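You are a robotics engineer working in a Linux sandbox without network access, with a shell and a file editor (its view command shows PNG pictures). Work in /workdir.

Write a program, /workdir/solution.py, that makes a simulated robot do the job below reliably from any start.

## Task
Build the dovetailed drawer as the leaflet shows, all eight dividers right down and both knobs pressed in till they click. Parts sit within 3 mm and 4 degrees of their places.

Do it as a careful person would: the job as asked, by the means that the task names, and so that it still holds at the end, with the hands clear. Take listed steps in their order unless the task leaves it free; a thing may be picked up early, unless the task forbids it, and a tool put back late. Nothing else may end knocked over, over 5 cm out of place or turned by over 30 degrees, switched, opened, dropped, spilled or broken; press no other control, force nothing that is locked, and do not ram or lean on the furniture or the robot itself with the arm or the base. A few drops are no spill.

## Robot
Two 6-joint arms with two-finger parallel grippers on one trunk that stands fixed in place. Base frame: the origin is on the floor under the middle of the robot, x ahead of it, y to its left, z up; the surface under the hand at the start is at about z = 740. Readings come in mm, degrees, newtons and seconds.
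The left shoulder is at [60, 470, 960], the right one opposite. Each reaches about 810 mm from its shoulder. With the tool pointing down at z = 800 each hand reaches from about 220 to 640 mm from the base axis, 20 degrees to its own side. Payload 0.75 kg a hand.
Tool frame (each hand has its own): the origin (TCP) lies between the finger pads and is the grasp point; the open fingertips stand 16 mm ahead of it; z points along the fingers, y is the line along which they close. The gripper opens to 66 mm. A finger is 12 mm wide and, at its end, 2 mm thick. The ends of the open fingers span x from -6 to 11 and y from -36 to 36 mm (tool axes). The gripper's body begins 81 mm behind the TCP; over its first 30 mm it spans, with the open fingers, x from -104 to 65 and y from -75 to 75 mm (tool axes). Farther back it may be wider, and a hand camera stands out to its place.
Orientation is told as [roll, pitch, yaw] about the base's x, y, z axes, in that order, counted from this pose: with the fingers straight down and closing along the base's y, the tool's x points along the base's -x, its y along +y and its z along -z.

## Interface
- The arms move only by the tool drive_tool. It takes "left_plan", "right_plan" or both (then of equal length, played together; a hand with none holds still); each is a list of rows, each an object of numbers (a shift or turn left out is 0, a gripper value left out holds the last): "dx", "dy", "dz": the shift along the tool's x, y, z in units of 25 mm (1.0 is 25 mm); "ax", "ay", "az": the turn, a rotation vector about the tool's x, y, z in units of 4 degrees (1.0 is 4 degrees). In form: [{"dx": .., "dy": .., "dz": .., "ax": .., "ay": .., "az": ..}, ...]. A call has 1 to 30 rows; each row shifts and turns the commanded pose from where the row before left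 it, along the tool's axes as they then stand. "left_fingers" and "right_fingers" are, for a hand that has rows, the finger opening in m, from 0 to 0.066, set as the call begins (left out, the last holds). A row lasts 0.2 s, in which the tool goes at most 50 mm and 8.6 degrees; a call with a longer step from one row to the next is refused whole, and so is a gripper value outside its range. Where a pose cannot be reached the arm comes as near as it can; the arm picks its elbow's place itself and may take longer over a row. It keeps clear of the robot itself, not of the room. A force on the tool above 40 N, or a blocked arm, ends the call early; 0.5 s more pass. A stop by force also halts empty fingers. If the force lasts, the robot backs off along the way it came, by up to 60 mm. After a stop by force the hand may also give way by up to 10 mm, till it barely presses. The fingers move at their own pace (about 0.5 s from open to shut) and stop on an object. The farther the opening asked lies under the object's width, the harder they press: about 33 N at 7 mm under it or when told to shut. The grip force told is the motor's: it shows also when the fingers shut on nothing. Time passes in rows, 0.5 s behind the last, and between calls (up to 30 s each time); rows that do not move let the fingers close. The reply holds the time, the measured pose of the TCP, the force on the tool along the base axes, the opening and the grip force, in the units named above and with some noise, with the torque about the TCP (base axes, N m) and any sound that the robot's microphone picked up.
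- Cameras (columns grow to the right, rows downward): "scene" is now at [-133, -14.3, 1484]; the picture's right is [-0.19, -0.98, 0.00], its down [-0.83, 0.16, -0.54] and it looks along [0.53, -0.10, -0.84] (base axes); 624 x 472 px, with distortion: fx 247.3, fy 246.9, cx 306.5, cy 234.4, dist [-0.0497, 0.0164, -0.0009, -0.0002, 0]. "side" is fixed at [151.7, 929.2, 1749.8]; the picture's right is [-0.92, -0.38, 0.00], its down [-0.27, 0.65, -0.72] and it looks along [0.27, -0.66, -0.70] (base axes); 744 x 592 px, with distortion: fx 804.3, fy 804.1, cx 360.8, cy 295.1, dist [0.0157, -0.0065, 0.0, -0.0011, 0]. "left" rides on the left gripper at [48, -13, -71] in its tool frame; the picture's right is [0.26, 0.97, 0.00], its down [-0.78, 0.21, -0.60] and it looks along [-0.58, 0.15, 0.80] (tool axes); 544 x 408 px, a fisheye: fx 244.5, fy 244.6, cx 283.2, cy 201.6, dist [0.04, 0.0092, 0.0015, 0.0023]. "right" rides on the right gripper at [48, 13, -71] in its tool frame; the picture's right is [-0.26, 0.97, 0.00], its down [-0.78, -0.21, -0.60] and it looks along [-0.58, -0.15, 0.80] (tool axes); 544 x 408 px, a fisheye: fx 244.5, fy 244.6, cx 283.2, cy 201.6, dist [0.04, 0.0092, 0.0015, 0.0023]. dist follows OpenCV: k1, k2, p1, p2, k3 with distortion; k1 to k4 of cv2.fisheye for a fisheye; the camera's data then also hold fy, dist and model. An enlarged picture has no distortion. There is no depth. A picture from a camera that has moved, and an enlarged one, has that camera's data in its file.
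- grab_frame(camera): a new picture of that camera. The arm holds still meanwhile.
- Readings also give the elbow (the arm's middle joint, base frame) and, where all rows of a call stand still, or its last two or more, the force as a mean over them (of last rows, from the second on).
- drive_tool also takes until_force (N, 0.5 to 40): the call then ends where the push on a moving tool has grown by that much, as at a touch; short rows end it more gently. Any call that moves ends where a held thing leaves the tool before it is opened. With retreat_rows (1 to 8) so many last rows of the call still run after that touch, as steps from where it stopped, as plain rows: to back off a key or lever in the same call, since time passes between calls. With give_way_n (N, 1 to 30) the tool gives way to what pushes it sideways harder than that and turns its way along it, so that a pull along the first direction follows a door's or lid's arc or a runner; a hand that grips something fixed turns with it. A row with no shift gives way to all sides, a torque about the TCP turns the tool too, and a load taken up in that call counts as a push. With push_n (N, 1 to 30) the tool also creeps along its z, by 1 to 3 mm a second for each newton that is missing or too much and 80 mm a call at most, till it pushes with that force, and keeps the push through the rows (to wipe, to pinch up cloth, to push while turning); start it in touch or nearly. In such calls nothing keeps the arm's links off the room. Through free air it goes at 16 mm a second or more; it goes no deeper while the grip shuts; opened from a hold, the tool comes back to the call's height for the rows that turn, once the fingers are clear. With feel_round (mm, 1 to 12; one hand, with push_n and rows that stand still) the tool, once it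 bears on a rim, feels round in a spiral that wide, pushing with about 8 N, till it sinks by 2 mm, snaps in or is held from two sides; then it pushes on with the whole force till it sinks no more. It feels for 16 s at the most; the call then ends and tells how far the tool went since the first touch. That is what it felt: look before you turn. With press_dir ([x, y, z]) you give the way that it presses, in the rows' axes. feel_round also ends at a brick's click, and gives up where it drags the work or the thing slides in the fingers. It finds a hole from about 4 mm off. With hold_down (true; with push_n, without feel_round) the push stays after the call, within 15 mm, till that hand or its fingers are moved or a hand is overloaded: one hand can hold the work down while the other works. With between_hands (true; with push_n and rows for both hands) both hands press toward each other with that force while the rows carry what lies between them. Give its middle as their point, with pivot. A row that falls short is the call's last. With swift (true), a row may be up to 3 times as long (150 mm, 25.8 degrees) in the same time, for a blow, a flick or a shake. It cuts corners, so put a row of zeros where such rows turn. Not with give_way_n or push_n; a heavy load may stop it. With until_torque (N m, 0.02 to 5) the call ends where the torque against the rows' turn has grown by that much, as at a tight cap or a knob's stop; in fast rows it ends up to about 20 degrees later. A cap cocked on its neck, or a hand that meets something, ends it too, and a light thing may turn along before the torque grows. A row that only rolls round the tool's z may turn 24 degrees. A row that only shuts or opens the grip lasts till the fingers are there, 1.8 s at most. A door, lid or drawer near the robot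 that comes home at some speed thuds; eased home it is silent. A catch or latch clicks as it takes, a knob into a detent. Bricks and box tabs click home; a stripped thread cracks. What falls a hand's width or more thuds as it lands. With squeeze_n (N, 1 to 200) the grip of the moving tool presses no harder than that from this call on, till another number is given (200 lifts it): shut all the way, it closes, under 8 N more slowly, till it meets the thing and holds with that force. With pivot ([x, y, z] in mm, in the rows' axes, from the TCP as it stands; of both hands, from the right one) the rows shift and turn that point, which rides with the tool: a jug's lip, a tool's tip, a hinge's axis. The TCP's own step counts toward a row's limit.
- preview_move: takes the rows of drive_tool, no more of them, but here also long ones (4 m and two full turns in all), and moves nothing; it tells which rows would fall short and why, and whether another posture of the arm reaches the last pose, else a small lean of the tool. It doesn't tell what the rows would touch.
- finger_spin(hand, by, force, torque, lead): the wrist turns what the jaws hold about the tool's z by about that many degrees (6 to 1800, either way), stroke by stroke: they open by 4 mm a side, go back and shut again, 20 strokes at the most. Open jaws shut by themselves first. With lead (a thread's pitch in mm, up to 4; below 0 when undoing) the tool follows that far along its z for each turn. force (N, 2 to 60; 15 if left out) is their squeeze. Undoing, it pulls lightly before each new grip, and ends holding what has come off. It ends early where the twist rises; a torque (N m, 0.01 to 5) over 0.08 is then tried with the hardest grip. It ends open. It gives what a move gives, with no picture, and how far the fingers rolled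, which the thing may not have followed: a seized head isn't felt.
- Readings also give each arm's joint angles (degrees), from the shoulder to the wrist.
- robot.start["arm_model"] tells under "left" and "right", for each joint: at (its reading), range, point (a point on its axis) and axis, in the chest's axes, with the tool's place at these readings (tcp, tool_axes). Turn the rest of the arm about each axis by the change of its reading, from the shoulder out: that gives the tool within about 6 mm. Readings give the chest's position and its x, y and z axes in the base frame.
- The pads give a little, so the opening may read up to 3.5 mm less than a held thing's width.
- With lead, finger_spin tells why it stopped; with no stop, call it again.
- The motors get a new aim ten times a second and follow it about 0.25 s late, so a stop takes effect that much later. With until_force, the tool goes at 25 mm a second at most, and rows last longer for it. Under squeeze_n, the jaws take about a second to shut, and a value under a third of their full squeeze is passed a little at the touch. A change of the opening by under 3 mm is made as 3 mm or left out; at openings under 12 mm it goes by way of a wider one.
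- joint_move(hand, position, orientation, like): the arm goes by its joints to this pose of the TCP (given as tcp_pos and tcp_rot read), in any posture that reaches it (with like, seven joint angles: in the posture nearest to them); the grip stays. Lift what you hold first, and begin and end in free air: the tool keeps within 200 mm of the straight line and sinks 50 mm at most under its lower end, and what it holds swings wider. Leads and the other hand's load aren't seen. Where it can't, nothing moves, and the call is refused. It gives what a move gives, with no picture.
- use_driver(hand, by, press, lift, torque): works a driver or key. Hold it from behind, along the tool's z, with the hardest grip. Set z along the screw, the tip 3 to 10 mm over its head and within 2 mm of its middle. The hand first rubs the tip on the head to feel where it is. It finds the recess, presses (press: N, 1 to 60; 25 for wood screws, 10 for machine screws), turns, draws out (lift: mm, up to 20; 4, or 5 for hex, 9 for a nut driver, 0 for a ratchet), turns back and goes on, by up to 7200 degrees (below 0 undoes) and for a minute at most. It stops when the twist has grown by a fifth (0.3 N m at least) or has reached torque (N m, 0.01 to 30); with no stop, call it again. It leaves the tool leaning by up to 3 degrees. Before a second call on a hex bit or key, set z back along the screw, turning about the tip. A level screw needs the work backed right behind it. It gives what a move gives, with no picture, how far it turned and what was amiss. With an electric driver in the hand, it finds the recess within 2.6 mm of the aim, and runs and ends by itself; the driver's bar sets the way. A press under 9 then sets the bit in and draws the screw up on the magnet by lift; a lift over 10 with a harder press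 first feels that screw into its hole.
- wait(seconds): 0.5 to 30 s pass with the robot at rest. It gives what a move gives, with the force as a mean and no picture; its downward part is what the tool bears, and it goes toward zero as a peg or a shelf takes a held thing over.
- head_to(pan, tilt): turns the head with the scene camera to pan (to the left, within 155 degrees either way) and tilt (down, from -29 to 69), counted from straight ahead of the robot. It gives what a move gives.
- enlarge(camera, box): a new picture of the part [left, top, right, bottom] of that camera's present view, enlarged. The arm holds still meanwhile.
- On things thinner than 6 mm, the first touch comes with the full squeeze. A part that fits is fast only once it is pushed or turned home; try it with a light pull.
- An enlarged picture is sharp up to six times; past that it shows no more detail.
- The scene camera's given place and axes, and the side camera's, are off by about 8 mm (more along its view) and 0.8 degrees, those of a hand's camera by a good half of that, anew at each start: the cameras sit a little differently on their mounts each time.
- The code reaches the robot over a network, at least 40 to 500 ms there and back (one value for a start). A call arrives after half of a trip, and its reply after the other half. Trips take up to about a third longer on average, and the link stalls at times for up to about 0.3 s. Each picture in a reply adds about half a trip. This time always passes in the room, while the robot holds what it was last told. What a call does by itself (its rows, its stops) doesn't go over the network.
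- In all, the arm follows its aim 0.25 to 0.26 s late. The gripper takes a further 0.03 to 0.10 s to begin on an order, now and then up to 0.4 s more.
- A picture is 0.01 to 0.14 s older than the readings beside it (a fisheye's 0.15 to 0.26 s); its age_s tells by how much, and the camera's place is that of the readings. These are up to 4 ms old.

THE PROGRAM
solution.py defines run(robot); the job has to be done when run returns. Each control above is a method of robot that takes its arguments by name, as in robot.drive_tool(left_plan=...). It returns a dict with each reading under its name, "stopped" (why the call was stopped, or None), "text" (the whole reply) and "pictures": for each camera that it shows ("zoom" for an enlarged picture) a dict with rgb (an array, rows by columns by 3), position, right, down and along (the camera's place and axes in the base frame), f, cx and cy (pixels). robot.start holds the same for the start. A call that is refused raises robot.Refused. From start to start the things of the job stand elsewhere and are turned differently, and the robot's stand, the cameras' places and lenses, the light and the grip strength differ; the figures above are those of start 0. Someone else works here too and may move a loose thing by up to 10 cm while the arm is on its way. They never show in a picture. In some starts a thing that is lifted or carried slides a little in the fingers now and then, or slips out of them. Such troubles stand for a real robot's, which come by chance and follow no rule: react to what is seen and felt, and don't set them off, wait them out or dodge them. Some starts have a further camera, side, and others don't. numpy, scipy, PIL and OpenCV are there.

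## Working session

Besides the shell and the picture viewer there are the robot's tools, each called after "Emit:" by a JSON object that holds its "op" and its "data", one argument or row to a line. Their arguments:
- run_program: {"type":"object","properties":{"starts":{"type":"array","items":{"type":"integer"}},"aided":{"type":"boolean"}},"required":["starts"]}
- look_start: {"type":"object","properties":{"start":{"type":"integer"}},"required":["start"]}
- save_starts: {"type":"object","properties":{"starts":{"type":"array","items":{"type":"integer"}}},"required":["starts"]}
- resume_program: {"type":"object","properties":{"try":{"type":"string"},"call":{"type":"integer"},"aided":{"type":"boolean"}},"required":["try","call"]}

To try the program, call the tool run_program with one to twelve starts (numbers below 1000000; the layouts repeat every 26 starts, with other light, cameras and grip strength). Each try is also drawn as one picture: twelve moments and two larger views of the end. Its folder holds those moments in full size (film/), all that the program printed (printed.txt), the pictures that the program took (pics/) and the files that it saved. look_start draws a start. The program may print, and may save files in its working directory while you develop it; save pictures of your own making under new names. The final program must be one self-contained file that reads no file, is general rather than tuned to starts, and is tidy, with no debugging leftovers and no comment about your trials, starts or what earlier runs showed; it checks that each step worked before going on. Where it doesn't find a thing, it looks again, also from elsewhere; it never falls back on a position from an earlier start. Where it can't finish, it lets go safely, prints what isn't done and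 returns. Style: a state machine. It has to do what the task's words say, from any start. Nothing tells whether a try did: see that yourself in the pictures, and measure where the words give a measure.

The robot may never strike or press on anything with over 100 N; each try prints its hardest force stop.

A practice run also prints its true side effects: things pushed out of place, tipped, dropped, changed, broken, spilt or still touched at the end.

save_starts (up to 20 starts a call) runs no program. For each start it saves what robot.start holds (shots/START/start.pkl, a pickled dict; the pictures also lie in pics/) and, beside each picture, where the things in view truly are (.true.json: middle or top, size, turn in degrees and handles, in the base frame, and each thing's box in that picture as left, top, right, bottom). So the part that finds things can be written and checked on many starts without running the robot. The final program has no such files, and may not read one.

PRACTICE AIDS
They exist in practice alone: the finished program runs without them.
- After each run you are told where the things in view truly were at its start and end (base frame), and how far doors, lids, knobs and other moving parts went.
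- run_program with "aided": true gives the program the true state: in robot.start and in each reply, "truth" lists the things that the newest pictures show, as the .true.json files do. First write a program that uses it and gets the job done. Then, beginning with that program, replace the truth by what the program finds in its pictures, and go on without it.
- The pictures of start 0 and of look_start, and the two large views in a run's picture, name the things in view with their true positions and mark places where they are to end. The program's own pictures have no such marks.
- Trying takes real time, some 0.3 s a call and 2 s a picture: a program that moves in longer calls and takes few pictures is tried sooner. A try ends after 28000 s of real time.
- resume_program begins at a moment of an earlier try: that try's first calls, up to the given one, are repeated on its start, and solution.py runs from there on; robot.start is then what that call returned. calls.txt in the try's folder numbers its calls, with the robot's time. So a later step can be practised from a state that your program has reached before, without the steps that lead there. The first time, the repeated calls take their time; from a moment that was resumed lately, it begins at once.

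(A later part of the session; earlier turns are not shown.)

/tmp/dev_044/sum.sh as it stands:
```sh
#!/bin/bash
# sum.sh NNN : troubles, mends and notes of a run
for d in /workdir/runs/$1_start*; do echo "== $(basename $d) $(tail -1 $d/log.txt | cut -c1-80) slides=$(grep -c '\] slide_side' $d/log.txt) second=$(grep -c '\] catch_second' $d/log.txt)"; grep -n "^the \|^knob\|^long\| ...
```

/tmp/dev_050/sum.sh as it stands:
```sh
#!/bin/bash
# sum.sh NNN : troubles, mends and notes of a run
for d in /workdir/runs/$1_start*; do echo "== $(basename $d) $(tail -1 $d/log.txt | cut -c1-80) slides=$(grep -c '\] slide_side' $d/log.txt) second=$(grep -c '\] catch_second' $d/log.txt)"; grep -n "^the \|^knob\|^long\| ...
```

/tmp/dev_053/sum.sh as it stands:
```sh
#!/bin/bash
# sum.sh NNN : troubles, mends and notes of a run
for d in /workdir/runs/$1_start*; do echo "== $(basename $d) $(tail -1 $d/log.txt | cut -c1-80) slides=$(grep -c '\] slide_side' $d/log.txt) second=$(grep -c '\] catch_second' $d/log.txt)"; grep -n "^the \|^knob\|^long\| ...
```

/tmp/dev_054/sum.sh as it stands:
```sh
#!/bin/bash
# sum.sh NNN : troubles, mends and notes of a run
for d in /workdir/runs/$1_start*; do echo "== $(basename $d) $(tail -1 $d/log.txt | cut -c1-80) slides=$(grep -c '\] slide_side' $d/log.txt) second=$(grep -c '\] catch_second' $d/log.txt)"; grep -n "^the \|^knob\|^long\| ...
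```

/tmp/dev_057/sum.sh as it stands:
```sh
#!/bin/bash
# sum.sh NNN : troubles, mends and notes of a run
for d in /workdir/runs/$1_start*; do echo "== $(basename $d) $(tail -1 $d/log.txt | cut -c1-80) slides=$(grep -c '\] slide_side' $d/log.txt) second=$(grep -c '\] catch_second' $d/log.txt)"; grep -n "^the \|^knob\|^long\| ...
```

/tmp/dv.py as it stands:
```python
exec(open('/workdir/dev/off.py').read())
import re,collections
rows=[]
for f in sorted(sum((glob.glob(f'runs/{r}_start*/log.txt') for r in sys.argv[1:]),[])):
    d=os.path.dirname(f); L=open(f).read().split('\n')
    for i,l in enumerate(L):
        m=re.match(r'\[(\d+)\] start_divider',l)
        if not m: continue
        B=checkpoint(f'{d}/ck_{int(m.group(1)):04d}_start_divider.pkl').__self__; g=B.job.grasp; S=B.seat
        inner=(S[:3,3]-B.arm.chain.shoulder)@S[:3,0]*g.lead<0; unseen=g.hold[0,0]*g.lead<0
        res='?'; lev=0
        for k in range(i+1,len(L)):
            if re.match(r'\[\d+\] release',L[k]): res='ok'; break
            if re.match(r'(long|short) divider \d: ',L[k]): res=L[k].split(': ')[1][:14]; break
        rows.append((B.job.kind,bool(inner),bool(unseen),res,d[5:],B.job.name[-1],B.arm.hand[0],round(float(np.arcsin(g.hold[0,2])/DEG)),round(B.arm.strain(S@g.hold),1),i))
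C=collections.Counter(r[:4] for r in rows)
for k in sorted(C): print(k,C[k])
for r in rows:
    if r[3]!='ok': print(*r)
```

Emit:
{"op": "run_program", "data": {
  "starts": [153,154,155,156,157,158,159,160,161,162,163,164]
}}

```text
start 153: the program ran to its end; ended at 1390 s after 725 calls; force stops 0; side effects: none; picture: runs/057_start153/film.png
truly, at the start (base frame, mm): oak drawer bottom middle [457.0, -46.0, 745.0], turned 178.0 degrees; dovetailed side middle [583.0, 137.0, 768.0], turned -91.0 degrees; dovetailed side middle [470.0, -172.0, 768.0], turned 99.0 degrees; ash back board middle [580.0, 423.0, 768.0], turned 159.0 degrees; walnut face board middle [510.0, -473.0, 768.0], turned -178.0 degrees; long divider middle [417.0, 315.0, 767.0], turned 8.0 degrees; long divider middle [423.0, 280.0, 767.0], turned 8.0 degrees; long divider middle [428.0, 246.0, 767.0], turned 8.0 degrees; short divider middle [416.0, -269.0, 767.0], turned -14.0 degrees; short divider middle [407.0, -303.0, 767.0], turned -14.0 degrees; short divider middle [399.0, -337.0, 767.0], turned -14.0 degrees; short divider middle [390.0, -371.0, 767.0], turned -14.0 degrees; short divider middle [382.0, -405.0, 767.0], turned -14.0 degrees; turned knob middle [603.0, -247.0, 760.0], turned -56.0 degrees; turned knob middle [637.0, -296.0, 760.0], turned -56.0 degrees; narrow grooved holder middle [423.0, 280.0, 749.0], turned -82.0 degrees
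truly, at the end (base frame, mm): oak drawer bottom middle [376.0, -4.0, 745.0], turned 176.0 degrees; dovetailed side middle [497.0, -13.0, 768.0], turned 176.0 degrees; dovetailed side middle [255.0, 4.0, 768.0], turned -4.0 degrees; ash back board middle [382.0, 79.0, 768.0], turned 176.0 degrees; walnut face board middle [370.0, -88.0, 768.0], turned -4.0 degrees; long divider middle [376.0, -4.0, 770.0], turned 176.0 degrees; long divider middle [379.0, 35.0, 770.0], turned 176.0 degrees; long divider middle [373.0, -43.0, 770.0], turned -4.0 degrees; short divider middle [298.0, 1.0, 770.0], turned 86.0 degrees; short divider middle [337.0, -2.0, 770.0], turned 86.0 degrees; short divider middle [376.0, -4.0, 770.0], turned 86.0 degrees; short divider middle [454.0, -10.0, 770.0], turned 86.0 degrees; short divider middle [415.0, -7.0, 770.0], turned 86.0 degrees; turned knob middle [428.0, -109.0, 768.0], turned -4.0 degrees; turned knob middle [310.0, -101.0, 768.0], turned -4.0 degrees; wide grooved holder middle [398.0, -338.0, 749.0], turned -104.0 degrees
END real 2361 left 0 [('long divider 2', 1)]

start 154: the program ran to its end; ended at 1418 s after 749 calls; force stops 0; side effects: none; picture: runs/057_start154/film.png
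truly, at the start (base frame, mm): oak drawer bottom middle [520.0, 141.0, 745.0], turned 42.0 degrees; dovetailed side middle [512.0, 313.0, 768.0], turned -88.0 degrees; dovetailed side middle [413.0, -54.0, 768.0], turned 81.0 degrees; ash back board middle [531.0, 576.0, 768.0], turned 178.0 degrees; walnut face board middle [645.0, -313.0, 768.0], turned 170.0 degrees; long divider middle [571.0, 455.0, 767.0], turned -20.0 degrees; long divider middle [558.0, 422.0, 767.0], turned -20.0 degrees; long divider middle [546.0, 389.0, 767.0], turned -20.0 degrees; short divider middle [414.0, -127.0, 767.0], turned -3.0 degrees; short divider middle [413.0, -162.0, 767.0], turned -3.0 degrees; short divider middle [411.0, -197.0, 767.0], turned -3.0 degrees; short divider middle [410.0, -232.0, 767.0], turned -3.0 degrees; short divider middle [408.0, -267.0, 767.0], turned -3.0 degrees; turned knob middle [642.0, -48.0, 760.0], turned -94.0 degrees; turned knob middle [638.0, -108.0, 760.0], turned -94.0 degrees; wide grooved holder middle [411.0, -197.0, 749.0], turned -93.0 degrees
truly, at the end (base frame, mm): oak drawer bottom middle [378.0, 83.0, 745.0], turned 0.0 degrees; dovetailed side middle [499.0, 84.0, 768.0], turned -180.0 degrees; dovetailed side middle [257.0, 83.0, 768.0], turned 0.0 degrees; ash back board middle [378.0, 167.0, 768.0], turned -180.0 degrees; walnut face board middle [378.0, -1.0, 768.0], turned 0.0 degrees; long divider middle [378.0, 44.0, 770.0], turned -180.0 degrees; long divider middle [378.0, 83.0, 770.0], turned -180.0 degrees; long divider middle [378.0, 122.0, 770.0], turned -180.0 degrees; short divider middle [457.0, 84.0, 770.0], turned 90.0 degrees; short divider middle [417.0, 84.0, 770.0], turned -90.0 degrees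; short divider middle [378.0, 83.0, 770.0], turned -90.0 degrees; short divider middle [299.0, 83.0, 770.0], turned -90.0 degrees; short divider middle [339.0, 83.0, 770.0], turned -90.0 degrees; turned knob middle [319.0, -18.0, 768.0], turned 0.0 degrees; turned knob middle [437.0, -17.0, 768.0], turned 0.0 degrees; narrow grooved holder middle [558.0, 422.0, 749.0], turned -110.0 degrees
END real 2411 left 0 [('the near side', 1), ('knob 2', 1)]

start 155: the program ran to its end; ended at 1531 s after 745 calls; force stops 0; side effects: none; picture: runs/057_start155/film.png
truly, at the start (base frame, mm): oak drawer bottom middle [464.0, 20.0, 745.0], turned -18.0 degrees; dovetailed side middle [520.0, 255.0, 768.0], turned -90.0 degrees; dovetailed side middle [573.0, -154.0, 768.0], turned 93.0 degrees; ash back board middle [482.0, 213.0, 768.0], turned -2.0 degrees; walnut face board middle [578.0, -405.0, 768.0], turned -168.0 degrees; long divider middle [433.0, 368.0, 767.0], turned 3.0 degrees; long divider middle [435.0, 333.0, 767.0], turned 3.0 degrees; long divider middle [437.0, 298.0, 767.0], turned 3.0 degrees; short divider middle [370.0, -167.0, 767.0], turned 9.0 degrees; short divider middle [375.0, -202.0, 767.0], turned 9.0 degrees; short divider middle [381.0, -237.0, 767.0], turned 9.0 degrees; short divider middle [386.0, -271.0, 767.0], turned 9.0 degrees; short divider middle [392.0, -306.0, 767.0], turned 9.0 degrees; turned knob middle [539.0, -223.0, 760.0], turned -76.0 degrees; turned knob middle [554.0, -281.0, 760.0], turned -76.0 degrees; wide grooved holder middle [381.0, -237.0, 749.0], turned -81.0 degrees
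truly, at the end (base frame, mm): oak drawer bottom middle [377.0, 45.0, 745.0], turned 0.0 degrees; dovetailed side middle [256.0, 45.0, 768.0], turned 0.0 degrees; dovetailed side middle [498.0, 44.0, 768.0], turned 180.0 degrees; ash back board middle [377.0, 130.0, 768.0], turned 180.0 degrees; walnut face board middle [377.0, -40.0, 768.0], turned 0.0 degrees; long divider middle [377.0, 44.0, 770.0], turned 180.0 degrees; long divider middle [376.0, 83.0, 770.0], turned 180.0 degrees; long divider middle [377.0, 5.0, 770.0], turned 180.0 degrees; short divider middle [298.0, 44.0, 770.0], turned 90.0 degrees; short divider middle [455.0, 44.0, 770.0], turned 90.0 degrees; short divider middle [377.0, 44.0, 770.0], turned 90.0 degrees; short divider middle [337.0, 44.0, 770.0], turned 90.0 degrees; short divider middle [416.0, 44.0, 770.0], turned 90.0 degrees; turned knob middle [436.0, -57.0, 768.0], turned 0.0 degrees; turned knob middle [318.0, -57.0, 768.0], turned 0.0 degrees; narrow grooved holder middle [435.0, 334.0, 749.0], turned -88.0 degrees
END real 2509 left 0 []

start 156: the program ran to its end; ended at 1306 s after 698 calls; force stops 0; side effects: none; picture: runs/057_start156/film.png
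truly, at the start (base frame, mm): oak drawer bottom middle [594.0, -27.0, 745.0], turned -17.0 degrees; dovetailed side middle [572.0, 128.0, 768.0], turned -108.0 degrees; dovetailed side middle [576.0, -176.0, 768.0], turned 85.0 degrees; ash back board middle [518.0, 373.0, 768.0], turned -25.0 degrees; walnut face board middle [606.0, -478.0, 768.0], turned -169.0 degrees; long divider middle [526.0, 263.0, 767.0], turned 0.0 degrees; long divider middle [526.0, 228.0, 767.0], turned 0.0 degrees; long divider middle [525.0, 193.0, 767.0], turned 0.0 degrees; short divider middle [563.0, -266.0, 767.0], turned -2.0 degrees; short divider middle [562.0, -301.0, 767.0], turned -2.0 degrees; short divider middle [561.0, -336.0, 767.0], turned -2.0 degrees; short divider middle [560.0, -371.0, 767.0], turned -2.0 degrees; short divider middle [559.0, -406.0, 767.0], turned -2.0 degrees; turned knob middle [714.0, -283.0, 760.0], turned -72.0 degrees; turned knob middle [732.0, -340.0, 760.0], turned -72.0 degrees; narrow grooved holder middle [526.0, 228.0, 749.0], turned -90.0 degrees
truly, at the end (base frame, mm): oak drawer bottom middle [391.0, 23.0, 745.0], turned 2.0 degrees; dovetailed side middle [512.0, 27.0, 768.0], turned -178.0 degrees; dovetailed side middle [270.0, 19.0, 768.0], turned 2.0 degrees; ash back board middle [388.0, 107.0, 768.0], turned -178.0 degrees; walnut face board middle [393.0, -62.0, 768.0], turned 2.0 degrees; long divider middle [392.0, -17.0, 770.0], turned -178.0 degrees; long divider middle [390.0, 22.0, 770.0], turned 2.0 degrees; long divider middle [389.0, 61.0, 770.0], turned -178.0 degrees; short divider middle [312.0, 20.0, 770.0], turned 92.0 degrees; short divider middle [352.0, 21.0, 770.0], turned 92.0 degrees; short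 divider middle [391.0, 23.0, 770.0], turned 92.0 degrees; short divider middle [430.0, 24.0, 770.0], turned 92.0 degrees; short divider middle [469.0, 25.0, 770.0], turned 92.0 degrees; turned knob middle [453.0, -76.0, 768.0], turned 2.0 degrees; turned knob middle [335.0, -80.0, 768.0], turned 2.0 degrees; wide grooved holder middle [561.0, -337.0, 749.0], turned -91.0 degrees
END real 2284 left 0 []

start 157: the program ran to its end; ended at 1553 s after 729 calls; force stops 0; side effects: none; picture: runs/057_start157/film.png
truly, at the start (base frame, mm): oak drawer bottom middle [398.0, -32.0, 745.0], turned 52.0 degrees; dovetailed side middle [460.0, 146.0, 768.0], turned -95.0 degrees; dovetailed side middle [543.0, -220.0, 768.0], turned 90.0 degrees; ash back board middle [581.0, 349.0, 768.0], turned -174.0 degrees; walnut face board middle [472.0, -500.0, 768.0], turned -164.0 degrees; long divider middle [478.0, 278.0, 767.0], turned 6.0 degrees; long divider middle [482.0, 243.0, 767.0], turned 6.0 degrees; long divider middle [486.0, 208.0, 767.0], turned 6.0 degrees; short divider middle [483.0, -272.0, 767.0], turned -5.0 degrees; short divider middle [481.0, -307.0, 767.0], turned -5.0 degrees; short divider middle [478.0, -341.0, 767.0], turned -5.0 degrees; short divider middle [475.0, -376.0, 767.0], turned -5.0 degrees; short divider middle [472.0, -411.0, 767.0], turned -5.0 degrees; turned knob middle [623.0, -334.0, 760.0], turned -88.0 degrees; turned knob middle [625.0, -394.0, 760.0], turned -88.0 degrees; narrow grooved holder middle [482.0, 243.0, 749.0], turned -84.0 degrees
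truly, at the end (base frame, mm): oak drawer bottom middle [369.0, 3.0, 745.0], turned 4.0 degrees; dovetailed side middle [490.0, 12.0, 768.0], turned -176.0 degrees; dovetailed side middle [248.0, -6.0, 768.0], turned 4.0 degrees; ash back board middle [363.0, 88.0, 768.0], turned -176.0 degrees; walnut face board middle [376.0, -82.0, 768.0], turned 4.0 degrees; long divider middle [366.0, 41.0, 770.0], turned 4.0 degrees; long divider middle [369.0, 2.0, 770.0], turned -176.0 degrees; long divider middle [372.0, -37.0, 770.0], turned 4.0 degrees; short divider middle [290.0, -4.0, 770.0], turned 94.0 degrees; short divider middle [330.0, -1.0, 770.0], turned 95.0 degrees; short divider middle [448.0, 8.0, 770.0], turned 94.0 degrees; short divider middle [369.0, 2.0, 770.0], turned 94.0 degrees; short divider middle [408.0, 5.0, 770.0], turned 94.0 degrees; turned knob middle [318.0, -103.0, 768.0], turned 4.0 degrees; turned knob middle [436.0, -94.0, 768.0], turned 4.0 degrees; wide grooved holder middle [478.0, -342.0, 749.0], turned -95.0 degrees
END real 2562 left 0 []

start 158: the program ran to its end; ended at 1645 s after 732 calls; force stops 0; side effects: none; picture: runs/057_start158/film.png
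truly, at the start (base frame, mm): oak drawer bottom middle [516.0, -18.0, 745.0], turned -25.0 degrees; dovetailed side middle [486.0, 143.0, 768.0], turned -85.0 degrees; dovetailed side middle [556.0, -177.0, 768.0], turned 102.0 degrees; ash back board middle [538.0, 375.0, 768.0], turned -2.0 degrees; walnut face board middle [524.0, -502.0, 768.0], turned 172.0 degrees; long divider middle [447.0, 299.0, 767.0], turned -8.0 degrees; long divider middle [442.0, 265.0, 767.0], turned -8.0 degrees; long divider middle [437.0, 230.0, 767.0], turned -8.0 degrees; short divider middle [484.0, -269.0, 767.0], turned 12.0 degrees; short divider middle [492.0, -303.0, 767.0], turned 12.0 degrees; short divider middle [499.0, -338.0, 767.0], turned 12.0 degrees; short divider middle [506.0, -372.0, 767.0], turned 12.0 degrees; short divider middle [513.0, -406.0, 767.0], turned 12.0 degrees; turned knob middle [770.0, -309.0, 760.0], turned -88.0 degrees; turned knob middle [772.0, -369.0, 760.0], turned -88.0 degrees; wide grooved holder middle [499.0, -338.0, 749.0], turned -78.0 degrees
truly, at the end (base frame, mm): oak drawer bottom middle [382.0, -9.0, 745.0], turned -7.0 degrees; dovetailed side middle [262.0, 6.0, 768.0], turned -7.0 degrees; dovetailed side middle [502.0, -25.0, 768.0], turned 173.0 degrees; ash back board middle [393.0, 75.0, 768.0], turned 173.0 degrees; walnut face board middle [371.0, -93.0, 768.0], turned -7.0 degrees; long divider middle [381.0, -10.0, 770.0], turned 173.0 degrees; long divider middle [386.0, 29.0, 770.0], turned -7.0 degrees; long divider middle [377.0, -48.0, 770.0], turned -7.0 degrees; short divider middle [460.0, -20.0, 770.0], turned 83.0 degrees; short divider middle [421.0, -15.0, 770.0], turned 83.0 degrees; short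 divider middle [343.0, -5.0, 770.0], turned 83.0 degrees; short divider middle [303.0, 0.0, 770.0], turned 83.0 degrees; short divider middle [382.0, -10.0, 770.0], turned 83.0 degrees; turned knob middle [311.0, -102.0, 768.0], turned -7.0 degrees; turned knob middle [428.0, -117.0, 768.0], turned -7.0 degrees; wide grooved holder middle [498.0, -337.0, 749.0], turned -78.0 degrees
END real 2554 left 0 [('long divider 1', 1)]

start 159: the program ran to its end; ended at 1370 s after 738 calls; force stops 0; side effects: none; picture: runs/057_start159/film.png
truly, at the start (base frame, mm): oak drawer bottom middle [451.0, 14.0, 745.0], turned 51.0 degrees; dovetailed side middle [591.0, 219.0, 768.0], turned -86.0 degrees; dovetailed side middle [472.0, -167.0, 768.0], turned 93.0 degrees; ash back board middle [581.0, 496.0, 768.0], turned 127.0 degrees; walnut face board middle [500.0, -448.0, 768.0], turned -174.0 degrees; long divider middle [585.0, 339.0, 767.0], turned 2.0 degrees; long divider middle [586.0, 304.0, 767.0], turned 2.0 degrees; long divider middle [588.0, 269.0, 767.0], turned 2.0 degrees; short divider middle [447.0, -229.0, 767.0], turned 2.0 degrees; short divider middle [448.0, -264.0, 767.0], turned 2.0 degrees; short divider middle [449.0, -299.0, 767.0], turned 2.0 degrees; short divider middle [450.0, -334.0, 767.0], turned 2.0 degrees; short divider middle [451.0, -369.0, 767.0], turned 2.0 degrees; turned knob middle [581.0, -279.0, 760.0], turned -91.0 degrees; turned knob middle [580.0, -339.0, 760.0], turned -91.0 degrees; wide grooved holder middle [449.0, -299.0, 749.0], turned -88.0 degrees
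truly, at the end (base frame, mm): oak drawer bottom middle [373.0, 12.0, 745.0], turned 0.0 degrees; dovetailed side middle [494.0, 13.0, 768.0], turned -180.0 degrees; dovetailed side middle [251.0, 12.0, 768.0], turned 0.0 degrees; ash back board middle [372.0, 97.0, 768.0], turned -180.0 degrees; walnut face board middle [373.0, -72.0, 768.0], turned 0.0 degrees; long divider middle [372.0, 51.0, 770.0], turned -180.0 degrees; long divider middle [372.0, 12.0, 770.0], turned 0.0 degrees; long divider middle [373.0, -27.0, 770.0], turned 0.0 degrees; short divider middle [412.0, 12.0, 770.0], turned 91.0 degrees; short divider middle [451.0, 12.0, 770.0], turned -90.0 degrees; short divider middle [373.0, 11.0, 770.0], turned 91.0 degrees; short divider middle [333.0, 11.0, 770.0], turned 90.0 degrees; short divider middle [294.0, 11.0, 770.0], turned 90.0 degrees; turned knob middle [432.0, -89.0, 768.0], turned 0.0 degrees; turned knob middle [314.0, -89.0, 768.0], turned 0.0 degrees; wide grooved holder middle [448.0, -302.0, 749.0], turned -88.0 degrees
END real 2360 left 0 [('short divider 1', 1)]

start 160: the program ran to its end; ended at 1432 s after 720 calls; force stops 0; side effects: none; picture: runs/057_start160/film.png
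truly, at the start (base frame, mm): oak drawer bottom middle [408.0, -9.0, 745.0], turned 180.0 degrees; dovetailed side middle [427.0, 128.0, 768.0], turned -89.0 degrees; dovetailed side middle [403.0, -183.0, 768.0], turned 92.0 degrees; ash back board middle [605.0, 465.0, 768.0], turned -49.0 degrees; walnut face board middle [639.0, -476.0, 768.0], turned -168.0 degrees; long divider middle [555.0, 281.0, 767.0], turned -8.0 degrees; long divider middle [550.0, 247.0, 767.0], turned -8.0 degrees; long divider middle [545.0, 212.0, 767.0], turned -8.0 degrees; short divider middle [456.0, -262.0, 767.0], turned -1.0 degrees; short divider middle [455.0, -297.0, 767.0], turned -1.0 degrees; short divider middle [454.0, -332.0, 767.0], turned -1.0 degrees; short divider middle [453.0, -367.0, 767.0], turned -1.0 degrees; short divider middle [452.0, -402.0, 767.0], turned -1.0 degrees; turned knob middle [592.0, -275.0, 760.0], turned -75.0 degrees; turned knob middle [608.0, -333.0, 760.0], turned -75.0 degrees; narrow grooved holder middle [550.0, 247.0, 749.0], turned -98.0 degrees
truly, at the end (base frame, mm): oak drawer bottom middle [378.0, -6.0, 745.0], turned -179.0 degrees; dovetailed side middle [257.0, -9.0, 768.0], turned 1.0 degrees; dovetailed side middle [500.0, -3.0, 768.0], turned -179.0 degrees; ash back board middle [376.0, 79.0, 768.0], turned -179.0 degrees; walnut face board middle [381.0, -91.0, 768.0], turned 2.0 degrees; long divider middle [379.0, -46.0, 770.0], turned 1.0 degrees; long divider middle [377.0, 32.0, 770.0], turned -179.0 degrees; long divider middle [378.0, -7.0, 770.0], turned 1.0 degrees; short divider middle [417.0, -6.0, 770.0], turned -88.0 degrees; short divider middle [299.0, -9.0, 770.0], turned 92.0 degrees; short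 divider middle [339.0, -8.0, 770.0], turned 92.0 degrees; short divider middle [457.0, -5.0, 770.0], turned 92.0 degrees; short divider middle [378.0, -7.0, 770.0], turned 92.0 degrees; turned knob middle [440.0, -106.0, 768.0], turned 2.0 degrees; turned knob middle [322.0, -109.0, 768.0], turned 2.0 degrees; wide grooved holder middle [454.0, -332.0, 749.0], turned -91.0 degrees
END real 2342 left 0 [('the face', 1)]

start 161: the program ran to its end; ended at 1498 s after 708 calls; force stops 0; side effects: none; picture: runs/057_start161/film.png
truly, at the start (base frame, mm): oak drawer bottom middle [477.0, -13.0, 745.0], turned 100.0 degrees; dovetailed side middle [471.0, 149.0, 768.0], turned -93.0 degrees; dovetailed side middle [563.0, -174.0, 768.0], turned 85.0 degrees; ash back board middle [601.0, 362.0, 768.0], turned 6.0 degrees; walnut face board middle [537.0, -479.0, 768.0], turned -177.0 degrees; long divider middle [487.0, 296.0, 767.0], turned 4.0 degrees; long divider middle [489.0, 262.0, 767.0], turned 4.0 degrees; long divider middle [491.0, 227.0, 767.0], turned 4.0 degrees; short divider middle [367.0, -265.0, 767.0], turned 8.0 degrees; short divider middle [372.0, -299.0, 767.0], turned 8.0 degrees; short divider middle [376.0, -334.0, 767.0], turned 8.0 degrees; short divider middle [381.0, -369.0, 767.0], turned 8.0 degrees; short divider middle [386.0, -403.0, 767.0], turned 8.0 degrees; turned knob middle [520.0, -246.0, 760.0], turned -84.0 degrees; turned knob middle [526.0, -306.0, 760.0], turned -84.0 degrees; wide grooved holder middle [376.0, -334.0, 749.0], turned -82.0 degrees
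truly, at the end (base frame, mm): oak drawer bottom middle [382.0, -1.0, 745.0], turned 174.0 degrees; dovetailed side middle [262.0, 12.0, 768.0], turned -6.0 degrees; dovetailed side middle [503.0, -13.0, 768.0], turned 174.0 degrees; ash back board middle [391.0, 84.0, 768.0], turned 174.0 degrees; walnut face board middle [374.0, -85.0, 768.0], turned -6.0 degrees; long divider middle [382.0, -1.0, 770.0], turned 174.0 degrees; long divider middle [386.0, 38.0, 770.0], turned -6.0 degrees; long divider middle [379.0, -40.0, 770.0], turned -6.0 degrees; short divider middle [460.0, -9.0, 770.0], turned 84.0 degrees; short divider middle [421.0, -5.0, 770.0], turned 84.0 degrees; short divider middle [382.0, -1.0, 770.0], turned 84.0 degrees; short divider middle [344.0, 2.0, 770.0], turned 84.0 degrees; short divider middle [304.0, 7.0, 770.0], turned 84.0 degrees; turned knob middle [431.0, -107.0, 768.0], turned -6.0 degrees; turned knob middle [314.0, -95.0, 768.0], turned -6.0 degrees; wide grooved holder middle [376.0, -334.0, 749.0], turned -82.0 degrees
END real 2463 left 0 []

start 162: the program ran to its end; ended at 1412 s after 702 calls; force stops 0; side effects: none; picture: runs/057_start162/film.png
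truly, at the start (base frame, mm): oak drawer bottom middle [409.0, 55.0, 745.0], turned 50.0 degrees; dovetailed side middle [484.0, 240.0, 768.0], turned -94.0 degrees; dovetailed side middle [516.0, -124.0, 768.0], turned 93.0 degrees; ash back board middle [694.0, 521.0, 768.0], turned 7.0 degrees; walnut face board middle [637.0, -390.0, 768.0], turned 166.0 degrees; long divider middle [486.0, 416.0, 767.0], turned -6.0 degrees; long divider middle [482.0, 381.0, 767.0], turned -6.0 degrees; long divider middle [478.0, 346.0, 767.0], turned -6.0 degrees; short divider middle [492.0, -169.0, 767.0], turned -3.0 degrees; short divider middle [490.0, -204.0, 767.0], turned -3.0 degrees; short divider middle [488.0, -239.0, 767.0], turned -3.0 degrees; short divider middle [486.0, -274.0, 767.0], turned -3.0 degrees; short divider middle [484.0, -309.0, 767.0], turned -3.0 degrees; turned knob middle [716.0, -212.0, 760.0], turned -51.0 degrees; turned knob middle [753.0, -259.0, 760.0], turned -51.0 degrees; narrow grooved holder middle [482.0, 381.0, 749.0], turned -96.0 degrees
truly, at the end (base frame, mm): oak drawer bottom middle [385.0, 29.0, 745.0], turned 7.0 degrees; dovetailed side middle [505.0, 45.0, 768.0], turned -173.0 degrees; dovetailed side middle [265.0, 13.0, 768.0], turned 7.0 degrees; ash back board middle [374.0, 114.0, 768.0], turned -173.0 degrees; walnut face board middle [396.0, -55.0, 768.0], turned 8.0 degrees; long divider middle [390.0, -10.0, 770.0], turned -173.0 degrees; long divider middle [385.0, 29.0, 770.0], turned -173.0 degrees; long divider middle [380.0, 67.0, 770.0], turned -173.0 degrees; short divider middle [307.0, 18.0, 770.0], turned 97.0 degrees; short divider middle [385.0, 28.0, 770.0], turned -82.0 degrees; short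 divider middle [424.0, 34.0, 770.0], turned 98.0 degrees; short divider middle [463.0, 39.0, 770.0], turned 98.0 degrees; short divider middle [346.0, 23.0, 770.0], turned 98.0 degrees; turned knob middle [457.0, -63.0, 768.0], turned 8.0 degrees; turned knob middle [340.0, -79.0, 768.0], turned 8.0 degrees; narrow grooved holder middle [482.0, 381.0, 749.0], turned -96.0 degrees
END real 2361 left 0 []

start 163: the program ran to its end; ended at 1401 s after 729 calls; force stops 0; side effects: none; picture: runs/057_start163/film.png
truly, at the start (base frame, mm): oak drawer bottom middle [426.0, 22.0, 745.0], turned -173.0 degrees; dovetailed side middle [543.0, 252.0, 768.0], turned -105.0 degrees; dovetailed side middle [616.0, -138.0, 768.0], turned 86.0 degrees; ash back board middle [459.0, 514.0, 768.0], turned -141.0 degrees; walnut face board middle [603.0, -401.0, 768.0], turned 170.0 degrees; long divider middle [497.0, 384.0, 767.0], turned 1.0 degrees; long divider middle [498.0, 349.0, 767.0], turned 1.0 degrees; long divider middle [499.0, 314.0, 767.0], turned 1.0 degrees; short divider middle [420.0, -174.0, 767.0], turned 1.0 degrees; short divider middle [421.0, -209.0, 767.0], turned 1.0 degrees; short divider middle [421.0, -244.0, 767.0], turned 1.0 degrees; short divider middle [422.0, -279.0, 767.0], turned 1.0 degrees; short divider middle [423.0, -314.0, 767.0], turned 1.0 degrees; turned knob middle [560.0, -239.0, 760.0], turned -97.0 degrees; turned knob middle [552.0, -299.0, 760.0], turned -97.0 degrees; wide grooved holder middle [421.0, -244.0, 749.0], turned -89.0 degrees
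truly, at the end (base frame, mm): oak drawer bottom middle [383.0, 29.0, 745.0], turned -176.0 degrees; dovetailed side middle [263.0, 20.0, 768.0], turned 4.0 degrees; dovetailed side middle [505.0, 38.0, 768.0], turned -176.0 degrees; ash back board middle [377.0, 112.0, 768.0], turned -176.0 degrees; walnut face board middle [390.0, -55.0, 768.0], turned 4.0 degrees; long divider middle [381.0, 68.0, 770.0], turned -176.0 degrees; long divider middle [384.0, 29.0, 770.0], turned -176.0 degrees; long divider middle [387.0, -10.0, 770.0], turned 4.0 degrees; short divider middle [462.0, 34.0, 770.0], turned 94.0 degrees; short divider middle [423.0, 32.0, 770.0], turned -86.0 degrees; short divider middle [384.0, 29.0, 770.0], turned 94.0 degrees; short divider middle [345.0, 26.0, 770.0], turned 94.0 degrees; short divider middle [305.0, 23.0, 770.0], turned 94.0 degrees; turned knob middle [332.0, -76.0, 768.0], turned 4.0 degrees; turned knob middle [450.0, -67.0, 768.0], turned 4.0 degrees; narrow grooved holder middle [498.0, 349.0, 749.0], turned -89.0 degrees
END real 2447 left 0 []

start 164: the program ran to its end; ended at 1631 s after 790 calls; force stops 0; side effects: none; picture: runs/057_start164/film.png
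truly, at the start (base frame, mm): oak drawer bottom middle [523.0, -77.0, 745.0], turned 132.0 degrees; dovetailed side middle [509.0, 109.0, 768.0], turned -89.0 degrees; dovetailed side middle [576.0, -258.0, 768.0], turned 90.0 degrees; ash back board middle [596.0, 302.0, 768.0], turned 7.0 degrees; walnut face board middle [563.0, -541.0, 768.0], turned 176.0 degrees; long divider middle [464.0, 225.0, 767.0], turned -2.0 degrees; long divider middle [462.0, 190.0, 767.0], turned -2.0 degrees; long divider middle [461.0, 155.0, 767.0], turned -2.0 degrees; short divider middle [465.0, -323.0, 767.0], turned -1.0 degrees; short divider middle [465.0, -358.0, 767.0], turned -1.0 degrees; short divider middle [464.0, -393.0, 767.0], turned -1.0 degrees; short divider middle [463.0, -428.0, 767.0], turned -1.0 degrees; short divider middle [463.0, -463.0, 767.0], turned -1.0 degrees; turned knob middle [599.0, -391.0, 760.0], turned -95.0 degrees; turned knob middle [593.0, -451.0, 760.0], turned -95.0 degrees; narrow grooved holder middle [462.0, 190.0, 749.0], turned -92.0 degrees
truly, at the end (base frame, mm): oak drawer bottom middle [387.0, -9.0, 745.0], turned 178.0 degrees; dovetailed side middle [266.0, -4.0, 768.0], turned -2.0 degrees; dovetailed side middle [508.0, -13.0, 768.0], turned 178.0 degrees; ash back board middle [390.0, 74.0, 768.0], turned 178.0 degrees; walnut face board middle [384.0, -93.0, 768.0], turned -2.0 degrees; long divider middle [385.0, -48.0, 770.0], turned -2.0 degrees; long divider middle [387.0, -9.0, 770.0], turned 178.0 degrees; long divider middle [389.0, 30.0, 770.0], turned 178.0 degrees; short divider middle [466.0, -12.0, 770.0], turned 88.0 degrees; short divider middle [387.0, -9.0, 770.0], turned 88.0 degrees; short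 divider middle [348.0, -7.0, 770.0], turned 88.0 degrees; short divider middle [309.0, -6.0, 770.0], turned 88.0 degrees; short divider middle [427.0, -11.0, 770.0], turned 88.0 degrees; turned knob middle [442.0, -112.0, 768.0], turned -2.0 degrees; turned knob middle [325.0, -107.0, 768.0], turned -2.0 degrees; wide grooved holder middle [464.0, -394.0, 749.0], turned -91.0 degrees
END real 2504 left 0 [('the far side', 1), ('the face', 1)]
```

```bash
cd /workdir && dev/sum.sh 057 150 8; python /tmp/dv.py 057 2>&1 | tail -20
```

```text
== 057_start153 END real 2361 slides=1 second=0
373:long divider 2: one end stands on the rim
== 057_start154 END real 2411 slides=0 second=1
90:  look 112 FAILED the bottom is not where it should be
91:the near side: the bottom is not where it should be
273:knob 2: the peg does not go into the hole
== 057_start155 END real 2509 slides=0 second=0
541:checked short divider 2 [-1.1  0.2  3.7 -0.0 -2.0 -0.5] [ 1.1  6.4]  -> press_down
651:checked short divider 4 [-0.9  0.3  2.2  0.1 -1.5  0.1] [ 0.1  4.2]  -> press_down
== 057_start156 END real 2284 slides=1 second=0
== 057_start157 END real 2562 slides=1 second=0
== 057_start158 END real 2554 slides=0 second=0
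136:checked the back [-1.2 -0.5  1.4 -0.0  0.6 -0.0] [ 2.8  0.1]  -> press_down
315:long divider 1: one end stands on the rim
== 057_start159 END real 2360 slides=0 second=0
463:short divider 1: one end stands on the rim
== 057_start160 END real 2342 slides=1 second=1
180:the face: it stands on the tails
629:checked short divider 4 [ 0.9  0.4  2.3 -0.1  1.8  0.0] [ 4.8 -0.1]  -> press_down
== 057_start161 END real 2463 slides=0 second=0
== 057_start162 END real 2361 slides=0 second=0
== 057_start163 END real 2447 slides=1 second=0
679:checked short divider 5 [-1.4 -0.4  2.5 -0.1 -0.4 -0.1] [ 1.9  3.0]  -> press_down
726:checked long divider 2 [-0.5  0.3  2.4  0.0  1.2  0.0] [ 4.9 -0.1]  -> press_down
734:checked long divider 2 [ 0.5  0.1  2.7 -0.0 -0.6 -0.0] [ 1.4  4.0]  -> press_down
== 057_start164 END real 2504 slides=0 second=0
19:the far side: the bottom is not where it should be
194:the face: the right arm was stopped: stopped in row 7 (right hand): the held thing left the tool; the commanded pose is now the measured one
764:checked long divider 2 [ 0.1 -0.4  2.8  0.0 -1.0  0.0] [ 0.7  4.9]  -> press_down
('long', False, False, 'ok') 30
('long', False, False, 'one end stands') 1
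('long', True, False, 'ok') 6
('long', True, False, 'one end stands') 1
('short', True, False, 'ok') 60
('short', True, False, 'one end stands') 1
long False False one end stands 057_start153 2 l 25 0.0 342
long True False one end stands 057_start158 1 l -10 0.2 282
short True False one end stands 057_start159 1 r -10 1.0 431
```

View /workdir/runs/057_start164/film.png

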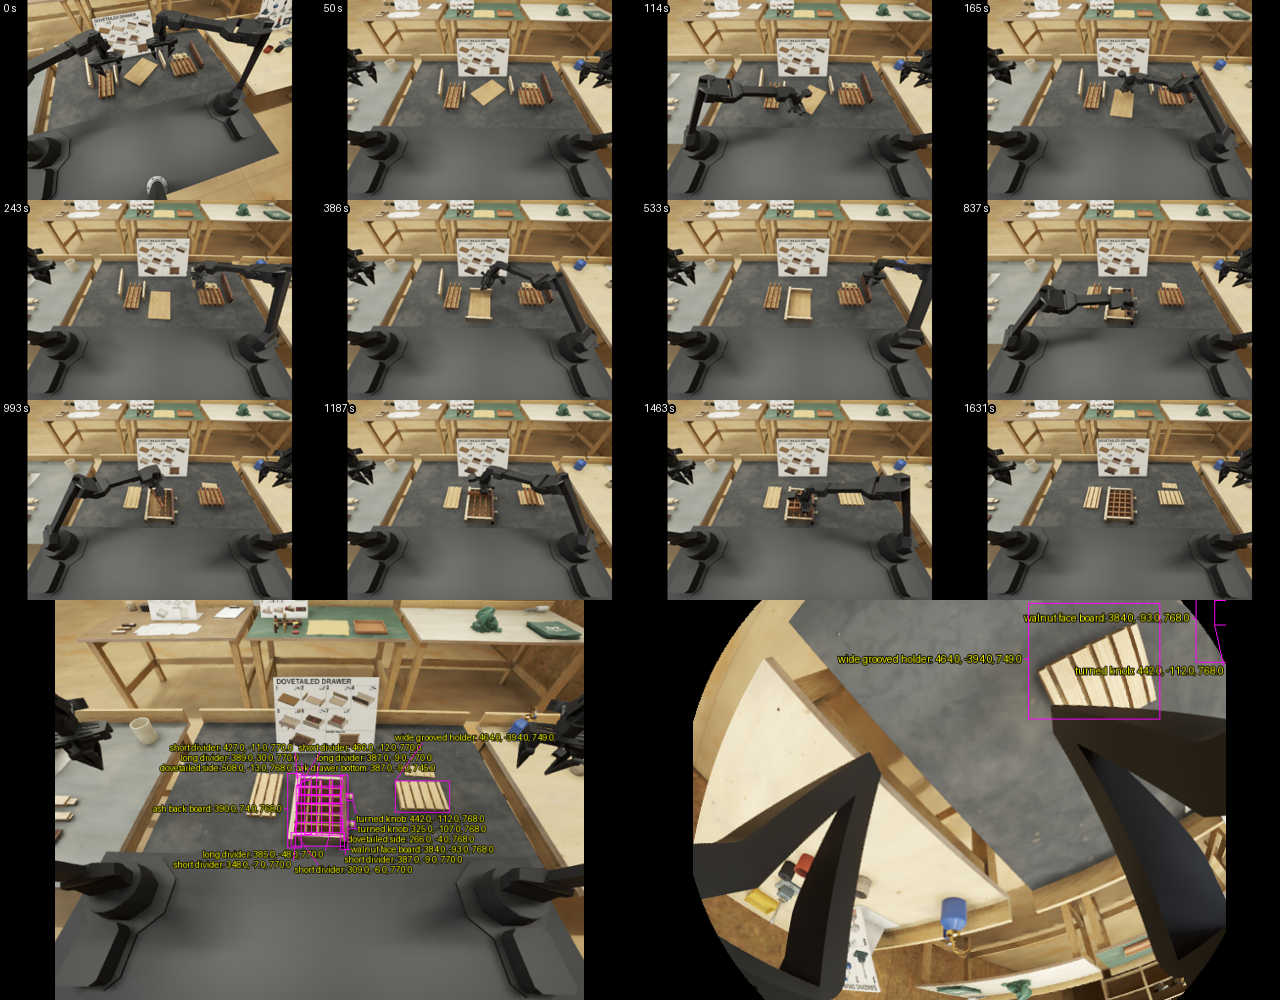

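```bash
cd /workdir && cat dev/a_head.py dev/b_shapes.py
```

```text
"""Builds the dovetailed drawer of the leaflet with two arms.

Every part is a known solid. Its place is found by fitting the solid's edges to the pictures of the
head camera and the hand cameras; a held part is brought over its seat by looking at both together.
Lengths are in mm and angles in radians, unless a name says otherwise. Poses are 4 x 4 matrices.
"""
from contextlib import suppress

import cv2
import numpy as np
from scipy.spatial import ConvexHull
from scipy.spatial.transform import Rotation

DEG = np.pi / 180
EX, EY, EZ = np.eye(3)
TABLE = 740.0


# ---------------------------------------------------------------- poses

def turn(vector):
    """Rotation matrix of a rotation vector."""
    return cv2.Rodrigues(np.asarray(vector, float))[0]


def turn_of(matrix):
    """Rotation vector of a rotation matrix (or of a pose)."""
    return Rotation.from_matrix(matrix[:3, :3]).as_rotvec()


def pose(place=(0, 0, 0), axes=np.eye(3)):
    out = np.eye(4)
    out[:3, :3], out[:3, 3] = axes, place
    return out


def flat(x, y, z, yaw=0.0):
    return pose((x, y, z), turn(EZ * yaw))


def lifted(T, height):
    return pose(EZ * height) @ T


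def about(point, vector):
    """The motion that turns by a rotation vector about a point."""
    axes = turn(vector)
    return pose(point - axes @ point, axes)


def inverse(T):
    return np.linalg.inv(T)


def carry(T, points):
    return np.asarray(points, float) @ T[:3, :3].T + T[:3, 3]


def yaw_of(T):
    return np.arctan2(T[1, 0], T[0, 0])


def wrap(angle, period=2 * np.pi):
    return (angle + period / 2) % period - period / 2


def unit(v):
    return v / (np.linalg.norm(v, axis=-1, keepdims=True) + 1e-12)


def between(A, B, share):
    """The pose that lies this share of the way from A to B."""
    return pose(A[:3, 3] + share * (B[:3, 3] - A[:3, 3]),
                turn(share * turn_of(B[:3, :3] @ A[:3, :3].T)) @ A[:3, :3])


def apart(A, B):
    """Distance and angle between two poses."""
    return np.linalg.norm(A[:3, 3] - B[:3, 3]), np.linalg.norm(turn_of(A[:3, :3] @ B[:3, :3].T))


def nudged(T, step):
    """The pose moved by a shift and a turn in the base's axes."""
    return pose(T[:3, 3] + step[:3], turn(step[3:]) @ T[:3, :3])


def twist(A, B):
    """Shift and turn from one pose to another, in the base's axes."""
    return np.r_[B[:3, 3] - A[:3, 3], turn_of(B[:3, :3] @ A[:3, :3].T)]


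# ---------------------------------------------------------------- solids

class Solid:
    """A union of convex pieces, with points spread along its outer edges."""

    STEP = 1.5

    def __init__(self, pieces, rings=(), edges=True, top=None):
        self.corners = [np.array(p, float) for p in pieces]
        hulls = [ConvexHull(c) for c in self.corners]
        planes = [h.equations[np.unique(h.equations.round(4), axis=0, return_index=True)[1]] for h in hulls]
        self.planes = np.vstack(planes)
        self.first = np.cumsum([0] + [len(p) for p in planes[:-1]])
        cloud = np.vstack(self.corners)
        self.low, self.high = cloud.min(0), cloud.max(0)
        self.middle, self.top = (self.low + self.high) / 2, top or self.high[2]
        if edges:
            rows = [self.true_edges(np.concatenate([self.edge_points(h) for h in hulls]))]
            rows += [self.ring_points(*ring) for ring in rings]
            self.point, self.along, self.normal1, self.normal2, self.into1, self.into2 = \
                np.concatenate(rows).transpose(1, 0, 2)
            self.rank = (np.arange(len(self.point)) * 0.618034) % 1

    def edge_points(self, hull):
        rows = []
        for i, simplex in enumerate(hull.simplices):
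            for k, j in enumerate(hull.neighbors[i]):
                n1, n2 = hull.equations[i, :3], hull.equations[j, :3]
                if j < i or n1 @ n2 > 0.9999:
                    continue
                a, b = hull.points[np.delete(simplex, k)]
                count = max(1, round(np.linalg.norm(b - a) / self.STEP))
                into1, into2 = -unit(n2 - n1 * (n1 @ n2)), -unit(n1 - n2 * (n1 @ n2))
                rows += [(a + (b - a) * (s + 0.5) / count, unit(b - a), n1, n2, into1, into2) for s in range(count)]
        return np.array(rows)

    def true_edges(self, rows):
        """Drops the points where another piece covers an edge or carries one of its faces on."""
        point, _, n1, n2, into1, into2 = rows.transpose(1, 0, 2)
        probes = [point - 0.3 * into1 - 0.02 * n1, point - 0.3 * into2 - 0.02 * n2, point + 0.2 * unit(n1 + n2)]
        return rows[np.all([self.depth(p) > 0 for p in probes], axis=0)]

    @staticmethod
    def ring_points(centre, normal, radius):
        """The rim of a round hole in a face."""
        angle = np.arange(24)[:, None] * np.pi / 12
        out = np.cos(angle) * EZ + np.sin(angle) * np.cross(normal, EZ)
        face = np.tile(normal, (24, 1))
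        return np.stack([centre + radius * out, np.cross(face, out), face, face, out, -out], axis=1)

    def depth(self, points):
        """About the distance of points from the solid; below 0 inside."""
        height = points @ self.planes[:, :3].T + self.planes[:, 3]
        return np.maximum.reduceat(height, self.first, axis=1).min(1)

    def first_hit(self, eye, points, grow=0.0):
        """Where the rays from the eye through the points enter the solid (1 is at the point)."""
        out = np.full(len(points), np.inf)
        rays = points - eye
        with np.errstate(divide="ignore", invalid="ignore"):
            a, b = (self.low - grow - 0.1 - eye) / rays, (self.high + grow + 0.1 - eye) / rays
            near = np.maximum(np.minimum(a, b).max(1), 0) < np.maximum(a, b).min(1)
            if near.any():
                slope = rays[near] @ self.planes[:, :3].T + 1e-12
                cut = (grow - self.planes[:, 3] - self.planes[:, :3] @ eye) / slope
                enter = np.maximum.reduceat(np.where(slope < 0, cut, -np.inf), self.first, axis=1)
                leave = np.minimum.reduceat(np.where(slope > 0, cut, np.inf), self.first, axis=1)
                out[near] = np.where((enter < leave) & (enter > 0), enter, np.inf).min(1)
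        return out


def box(xs, ys, zs):
    return [(x, y, z) for x in xs for y in ys for z in zs]


def spans(start, end, centres, width):
    """What is left of start..end between cuts of this width."""
    marks = [start] + [c + s * width / 2 for c in centres for s in (-1, 1)] + [end]
    return list(zip(marks[::2], marks[1::2]))


def mirrored(pieces):
    return pieces + [[(-x, y, z) for x, y, z in piece] for piece in pieces]


# A board's frame lies in the middle of its underside, with x along it and y toward its grooves.
WALL, FLOOR, DIVIDER = 56.0, 11.0, 38.0
RIM = WALL - FLOOR
SIDE_AT, SHOULDER = 121.0, 75.0
LONG_AT, SHORT_AT = np.arange(-1, 2) * 39.0, np.arange(-2, 3) * 118 / 3
HOLE_AT, HOLE_HEIGHT, PEG = 59.0, 29.0, 11.0
SLOT_PITCH, SLOT_FLOOR = 35.0, 8.0
CRADLES = ((7.8, -30, 20), (7.8, 30, 20))
TIP = 16.0
THICKNESS = dict(side=12.0, back=16.0, face=18.0, long=6.0, short=6.0, knob=24.0)


def bottom_solid():
    across = (-SHOULDER, SHOULDER)
    tongues = box((-118.8, 118.8), across, (6, FLOOR)) + box((-120, 120), across, (7, FLOOR - 1))
    return Solid([box((-115, 115), across, (0, 6)), tongues])


def side_solid():
    def wall(start, end, ys, foot):
        return box((start, end), ys, (foot, WALL - 5)) + box(np.clip((start, end), -73.3, 73.3), ys, [WALL])

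    pieces = [box((-SHOULDER, SHOULDER), (-6, 6), (0, 5.6)), wall(-SHOULDER, SHOULDER, (-6, 0.6), 0),
              wall(-SHOULDER, SHOULDER, (-6, 3), 11.4)]
    pieces += [wall(start, end, (-6, 6), 11.4) for start, end in spans(-SHOULDER, SHOULDER, LONG_AT, 7)]
    tail = box([73.3], (-2.95, 2.95), (0, WALL - 5)) + box([84], (-5.6, 5.6), (0, WALL - 5))
    tail += box([73.3], (-1.75, 1.75), [WALL]) + box([82.4], (-3.95, 3.95), [WALL])
    return Solid(pieces + mirrored([tail]))


def board_solid(thickness, rings=()):
    """The back or the face."""
    t, z = thickness / 2, (0, WALL)
    floor = t - 9.4
    pieces = [box((-140, 140), (-t, floor), z), box((-100, 100), (-t, t - 3), z)]
    pieces += [box(x, (-t, t), z) for x in spans(-100, 100, SHORT_AT, 7)]
    cheeks = [box([SIDE_AT + s * 3.8], [t], z) + box([SIDE_AT + s * 6.2], [floor], z) + box([end], (floor, t), z)
              for s, end in ((-1, 100), (1, 140))]
    return Solid(pieces + mirrored(cheeks), rings)


def divider_solid(half, notches, notched_on_top):
    t, c = (-3, 3), 1.45
    pieces = [box((-half, half), t, (c, 18.5)) + box((c - half, half - c), t, [0])]
    pieces += [box((a, b), t, (18.5, DIVIDER - c)) + box((a + c, b - c), t, [DIVIDER])
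               for a, b in spans(-half, half, notches, 6.9)]
    return Solid(pieces if notched_on_top else [[(x, y, DIVIDER - z) for x, y, z in p] for p in pieces])


def slots(count):
    return (np.arange(count) - (count - 1) / 2) * SLOT_PITCH


def holder_solid(half, count):
    edge = slots(count)[-1] + 16
    ribs = [box((-half, half), y, (0, 18)) for y in spans(-edge, edge, slots(count), 7)]
    return Solid([box((-half, half), (-edge, edge), (0, SLOT_FLOOR))] + ribs)


def knob_solid():
    """Along x, the peg ahead; the origin is where the peg leaves the flange."""
    profile = [[(PEG, 3.4), (PEG - 1.6, 5), (0, 5)], [(0, 12), (-3, 12), (-7, 7)], [(-7, 7), (-11, 7)],
               [(-11, 7), (-16, 12), (-22, 12), (-26, 8)]]
    angles = np.arange(24) * np.pi / 12
    return Solid([[(x, r * np.cos(a), r * np.sin(a)) for x, r in part for a in angles] for part in profile])


def tray_solid():
    rails = [box((-24, 24), (y - 2, y + 2), (8, 13)) for y in (-43, -17, 17, 43)]
    return Solid([box((-28, 28), (-60, 60), (0, 8))] + rails, top=8)


def finger_corners(side):
    """In the tool's axes, with the pad at y = 0: the blade, and the knuckle behind it."""
    blade = box((-2.4, 7.5), (0, 1.7 * side), [TIP]) + box((-24.3, 19.6), (6 * side, 28.5 * side), [-45])
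    return blade, box((-25, 28), (6 * side, 35 * side), (-81, -40))


def finger_solid(side):
    """The blade alone, with the edges of its front part."""
    solid = Solid(finger_corners(side)[:1])
    solid.rank[solid.point[:, 2] < -35] = np.inf
    return solid


def shade(*pieces):
    """A solid that only hides things or stands in the way."""
    return Solid(pieces, edges=False)


BLADES = {side: finger_solid(side) for side in (-1, 1)}
FINGERS = {side: shade(*finger_corners(side)) for side in (-1, 1)}
PALM = shade(box((-35, 35), (-75, 75), (-111, -81)), box((-104, -35), (-30, 30), (-135, -81)),
             box((-40, 65), (-40, 40), (-215, -83)))
LINK = shade(box((-35, 35), (-40, 40), (-30, 330)))
DECK = shade(box((-300, 178), (-700, 700), (700, 832)))
SOLIDS = dict(
    bottom=bottom_solid(), side=side_solid(), back=board_solid(THICKNESS["back"]),
    face=board_solid(THICKNESS["face"], [(np.array([x, -9, HOLE_HEIGHT]), -EY, 5.0) for x in (-HOLE_AT, HOLE_AT)]),
    long=divider_solid(117.6, SHORT_AT, True), short=divider_solid(77.7, LONG_AT, False), knob=knob_solid(),
    long_holder=holder_solid(100, 3), short_holder=holder_solid(65, 5), tray=tray_solid())


class Body:
    """A solid at a place."""

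    def __init__(self, kind, T, solid=None):
        self.kind, self.T, self.solid = kind, T, solid or SOLIDS[kind]

    def corners(self, margin=0.0):
        return carry(self.T, box(*np.c_[self.solid.low - margin, self.solid.high + margin]))

    def centre(self):
        return carry(self.T, self.solid.middle)


def clarity(body):
    """How well the edges of a body show, as against those of a board: a knob's are round and faint."""
    return 0.7 if body.kind == "knob" else 1.0


def span(part, hold):
    """How far apart the pads are on a part, with the tool at this pose in the part's frame."""
    return part.solid.high[2] if abs(hold[2, 1]) > 0.7 and part.kind != "knob" else THICKNESS[part.kind]
```

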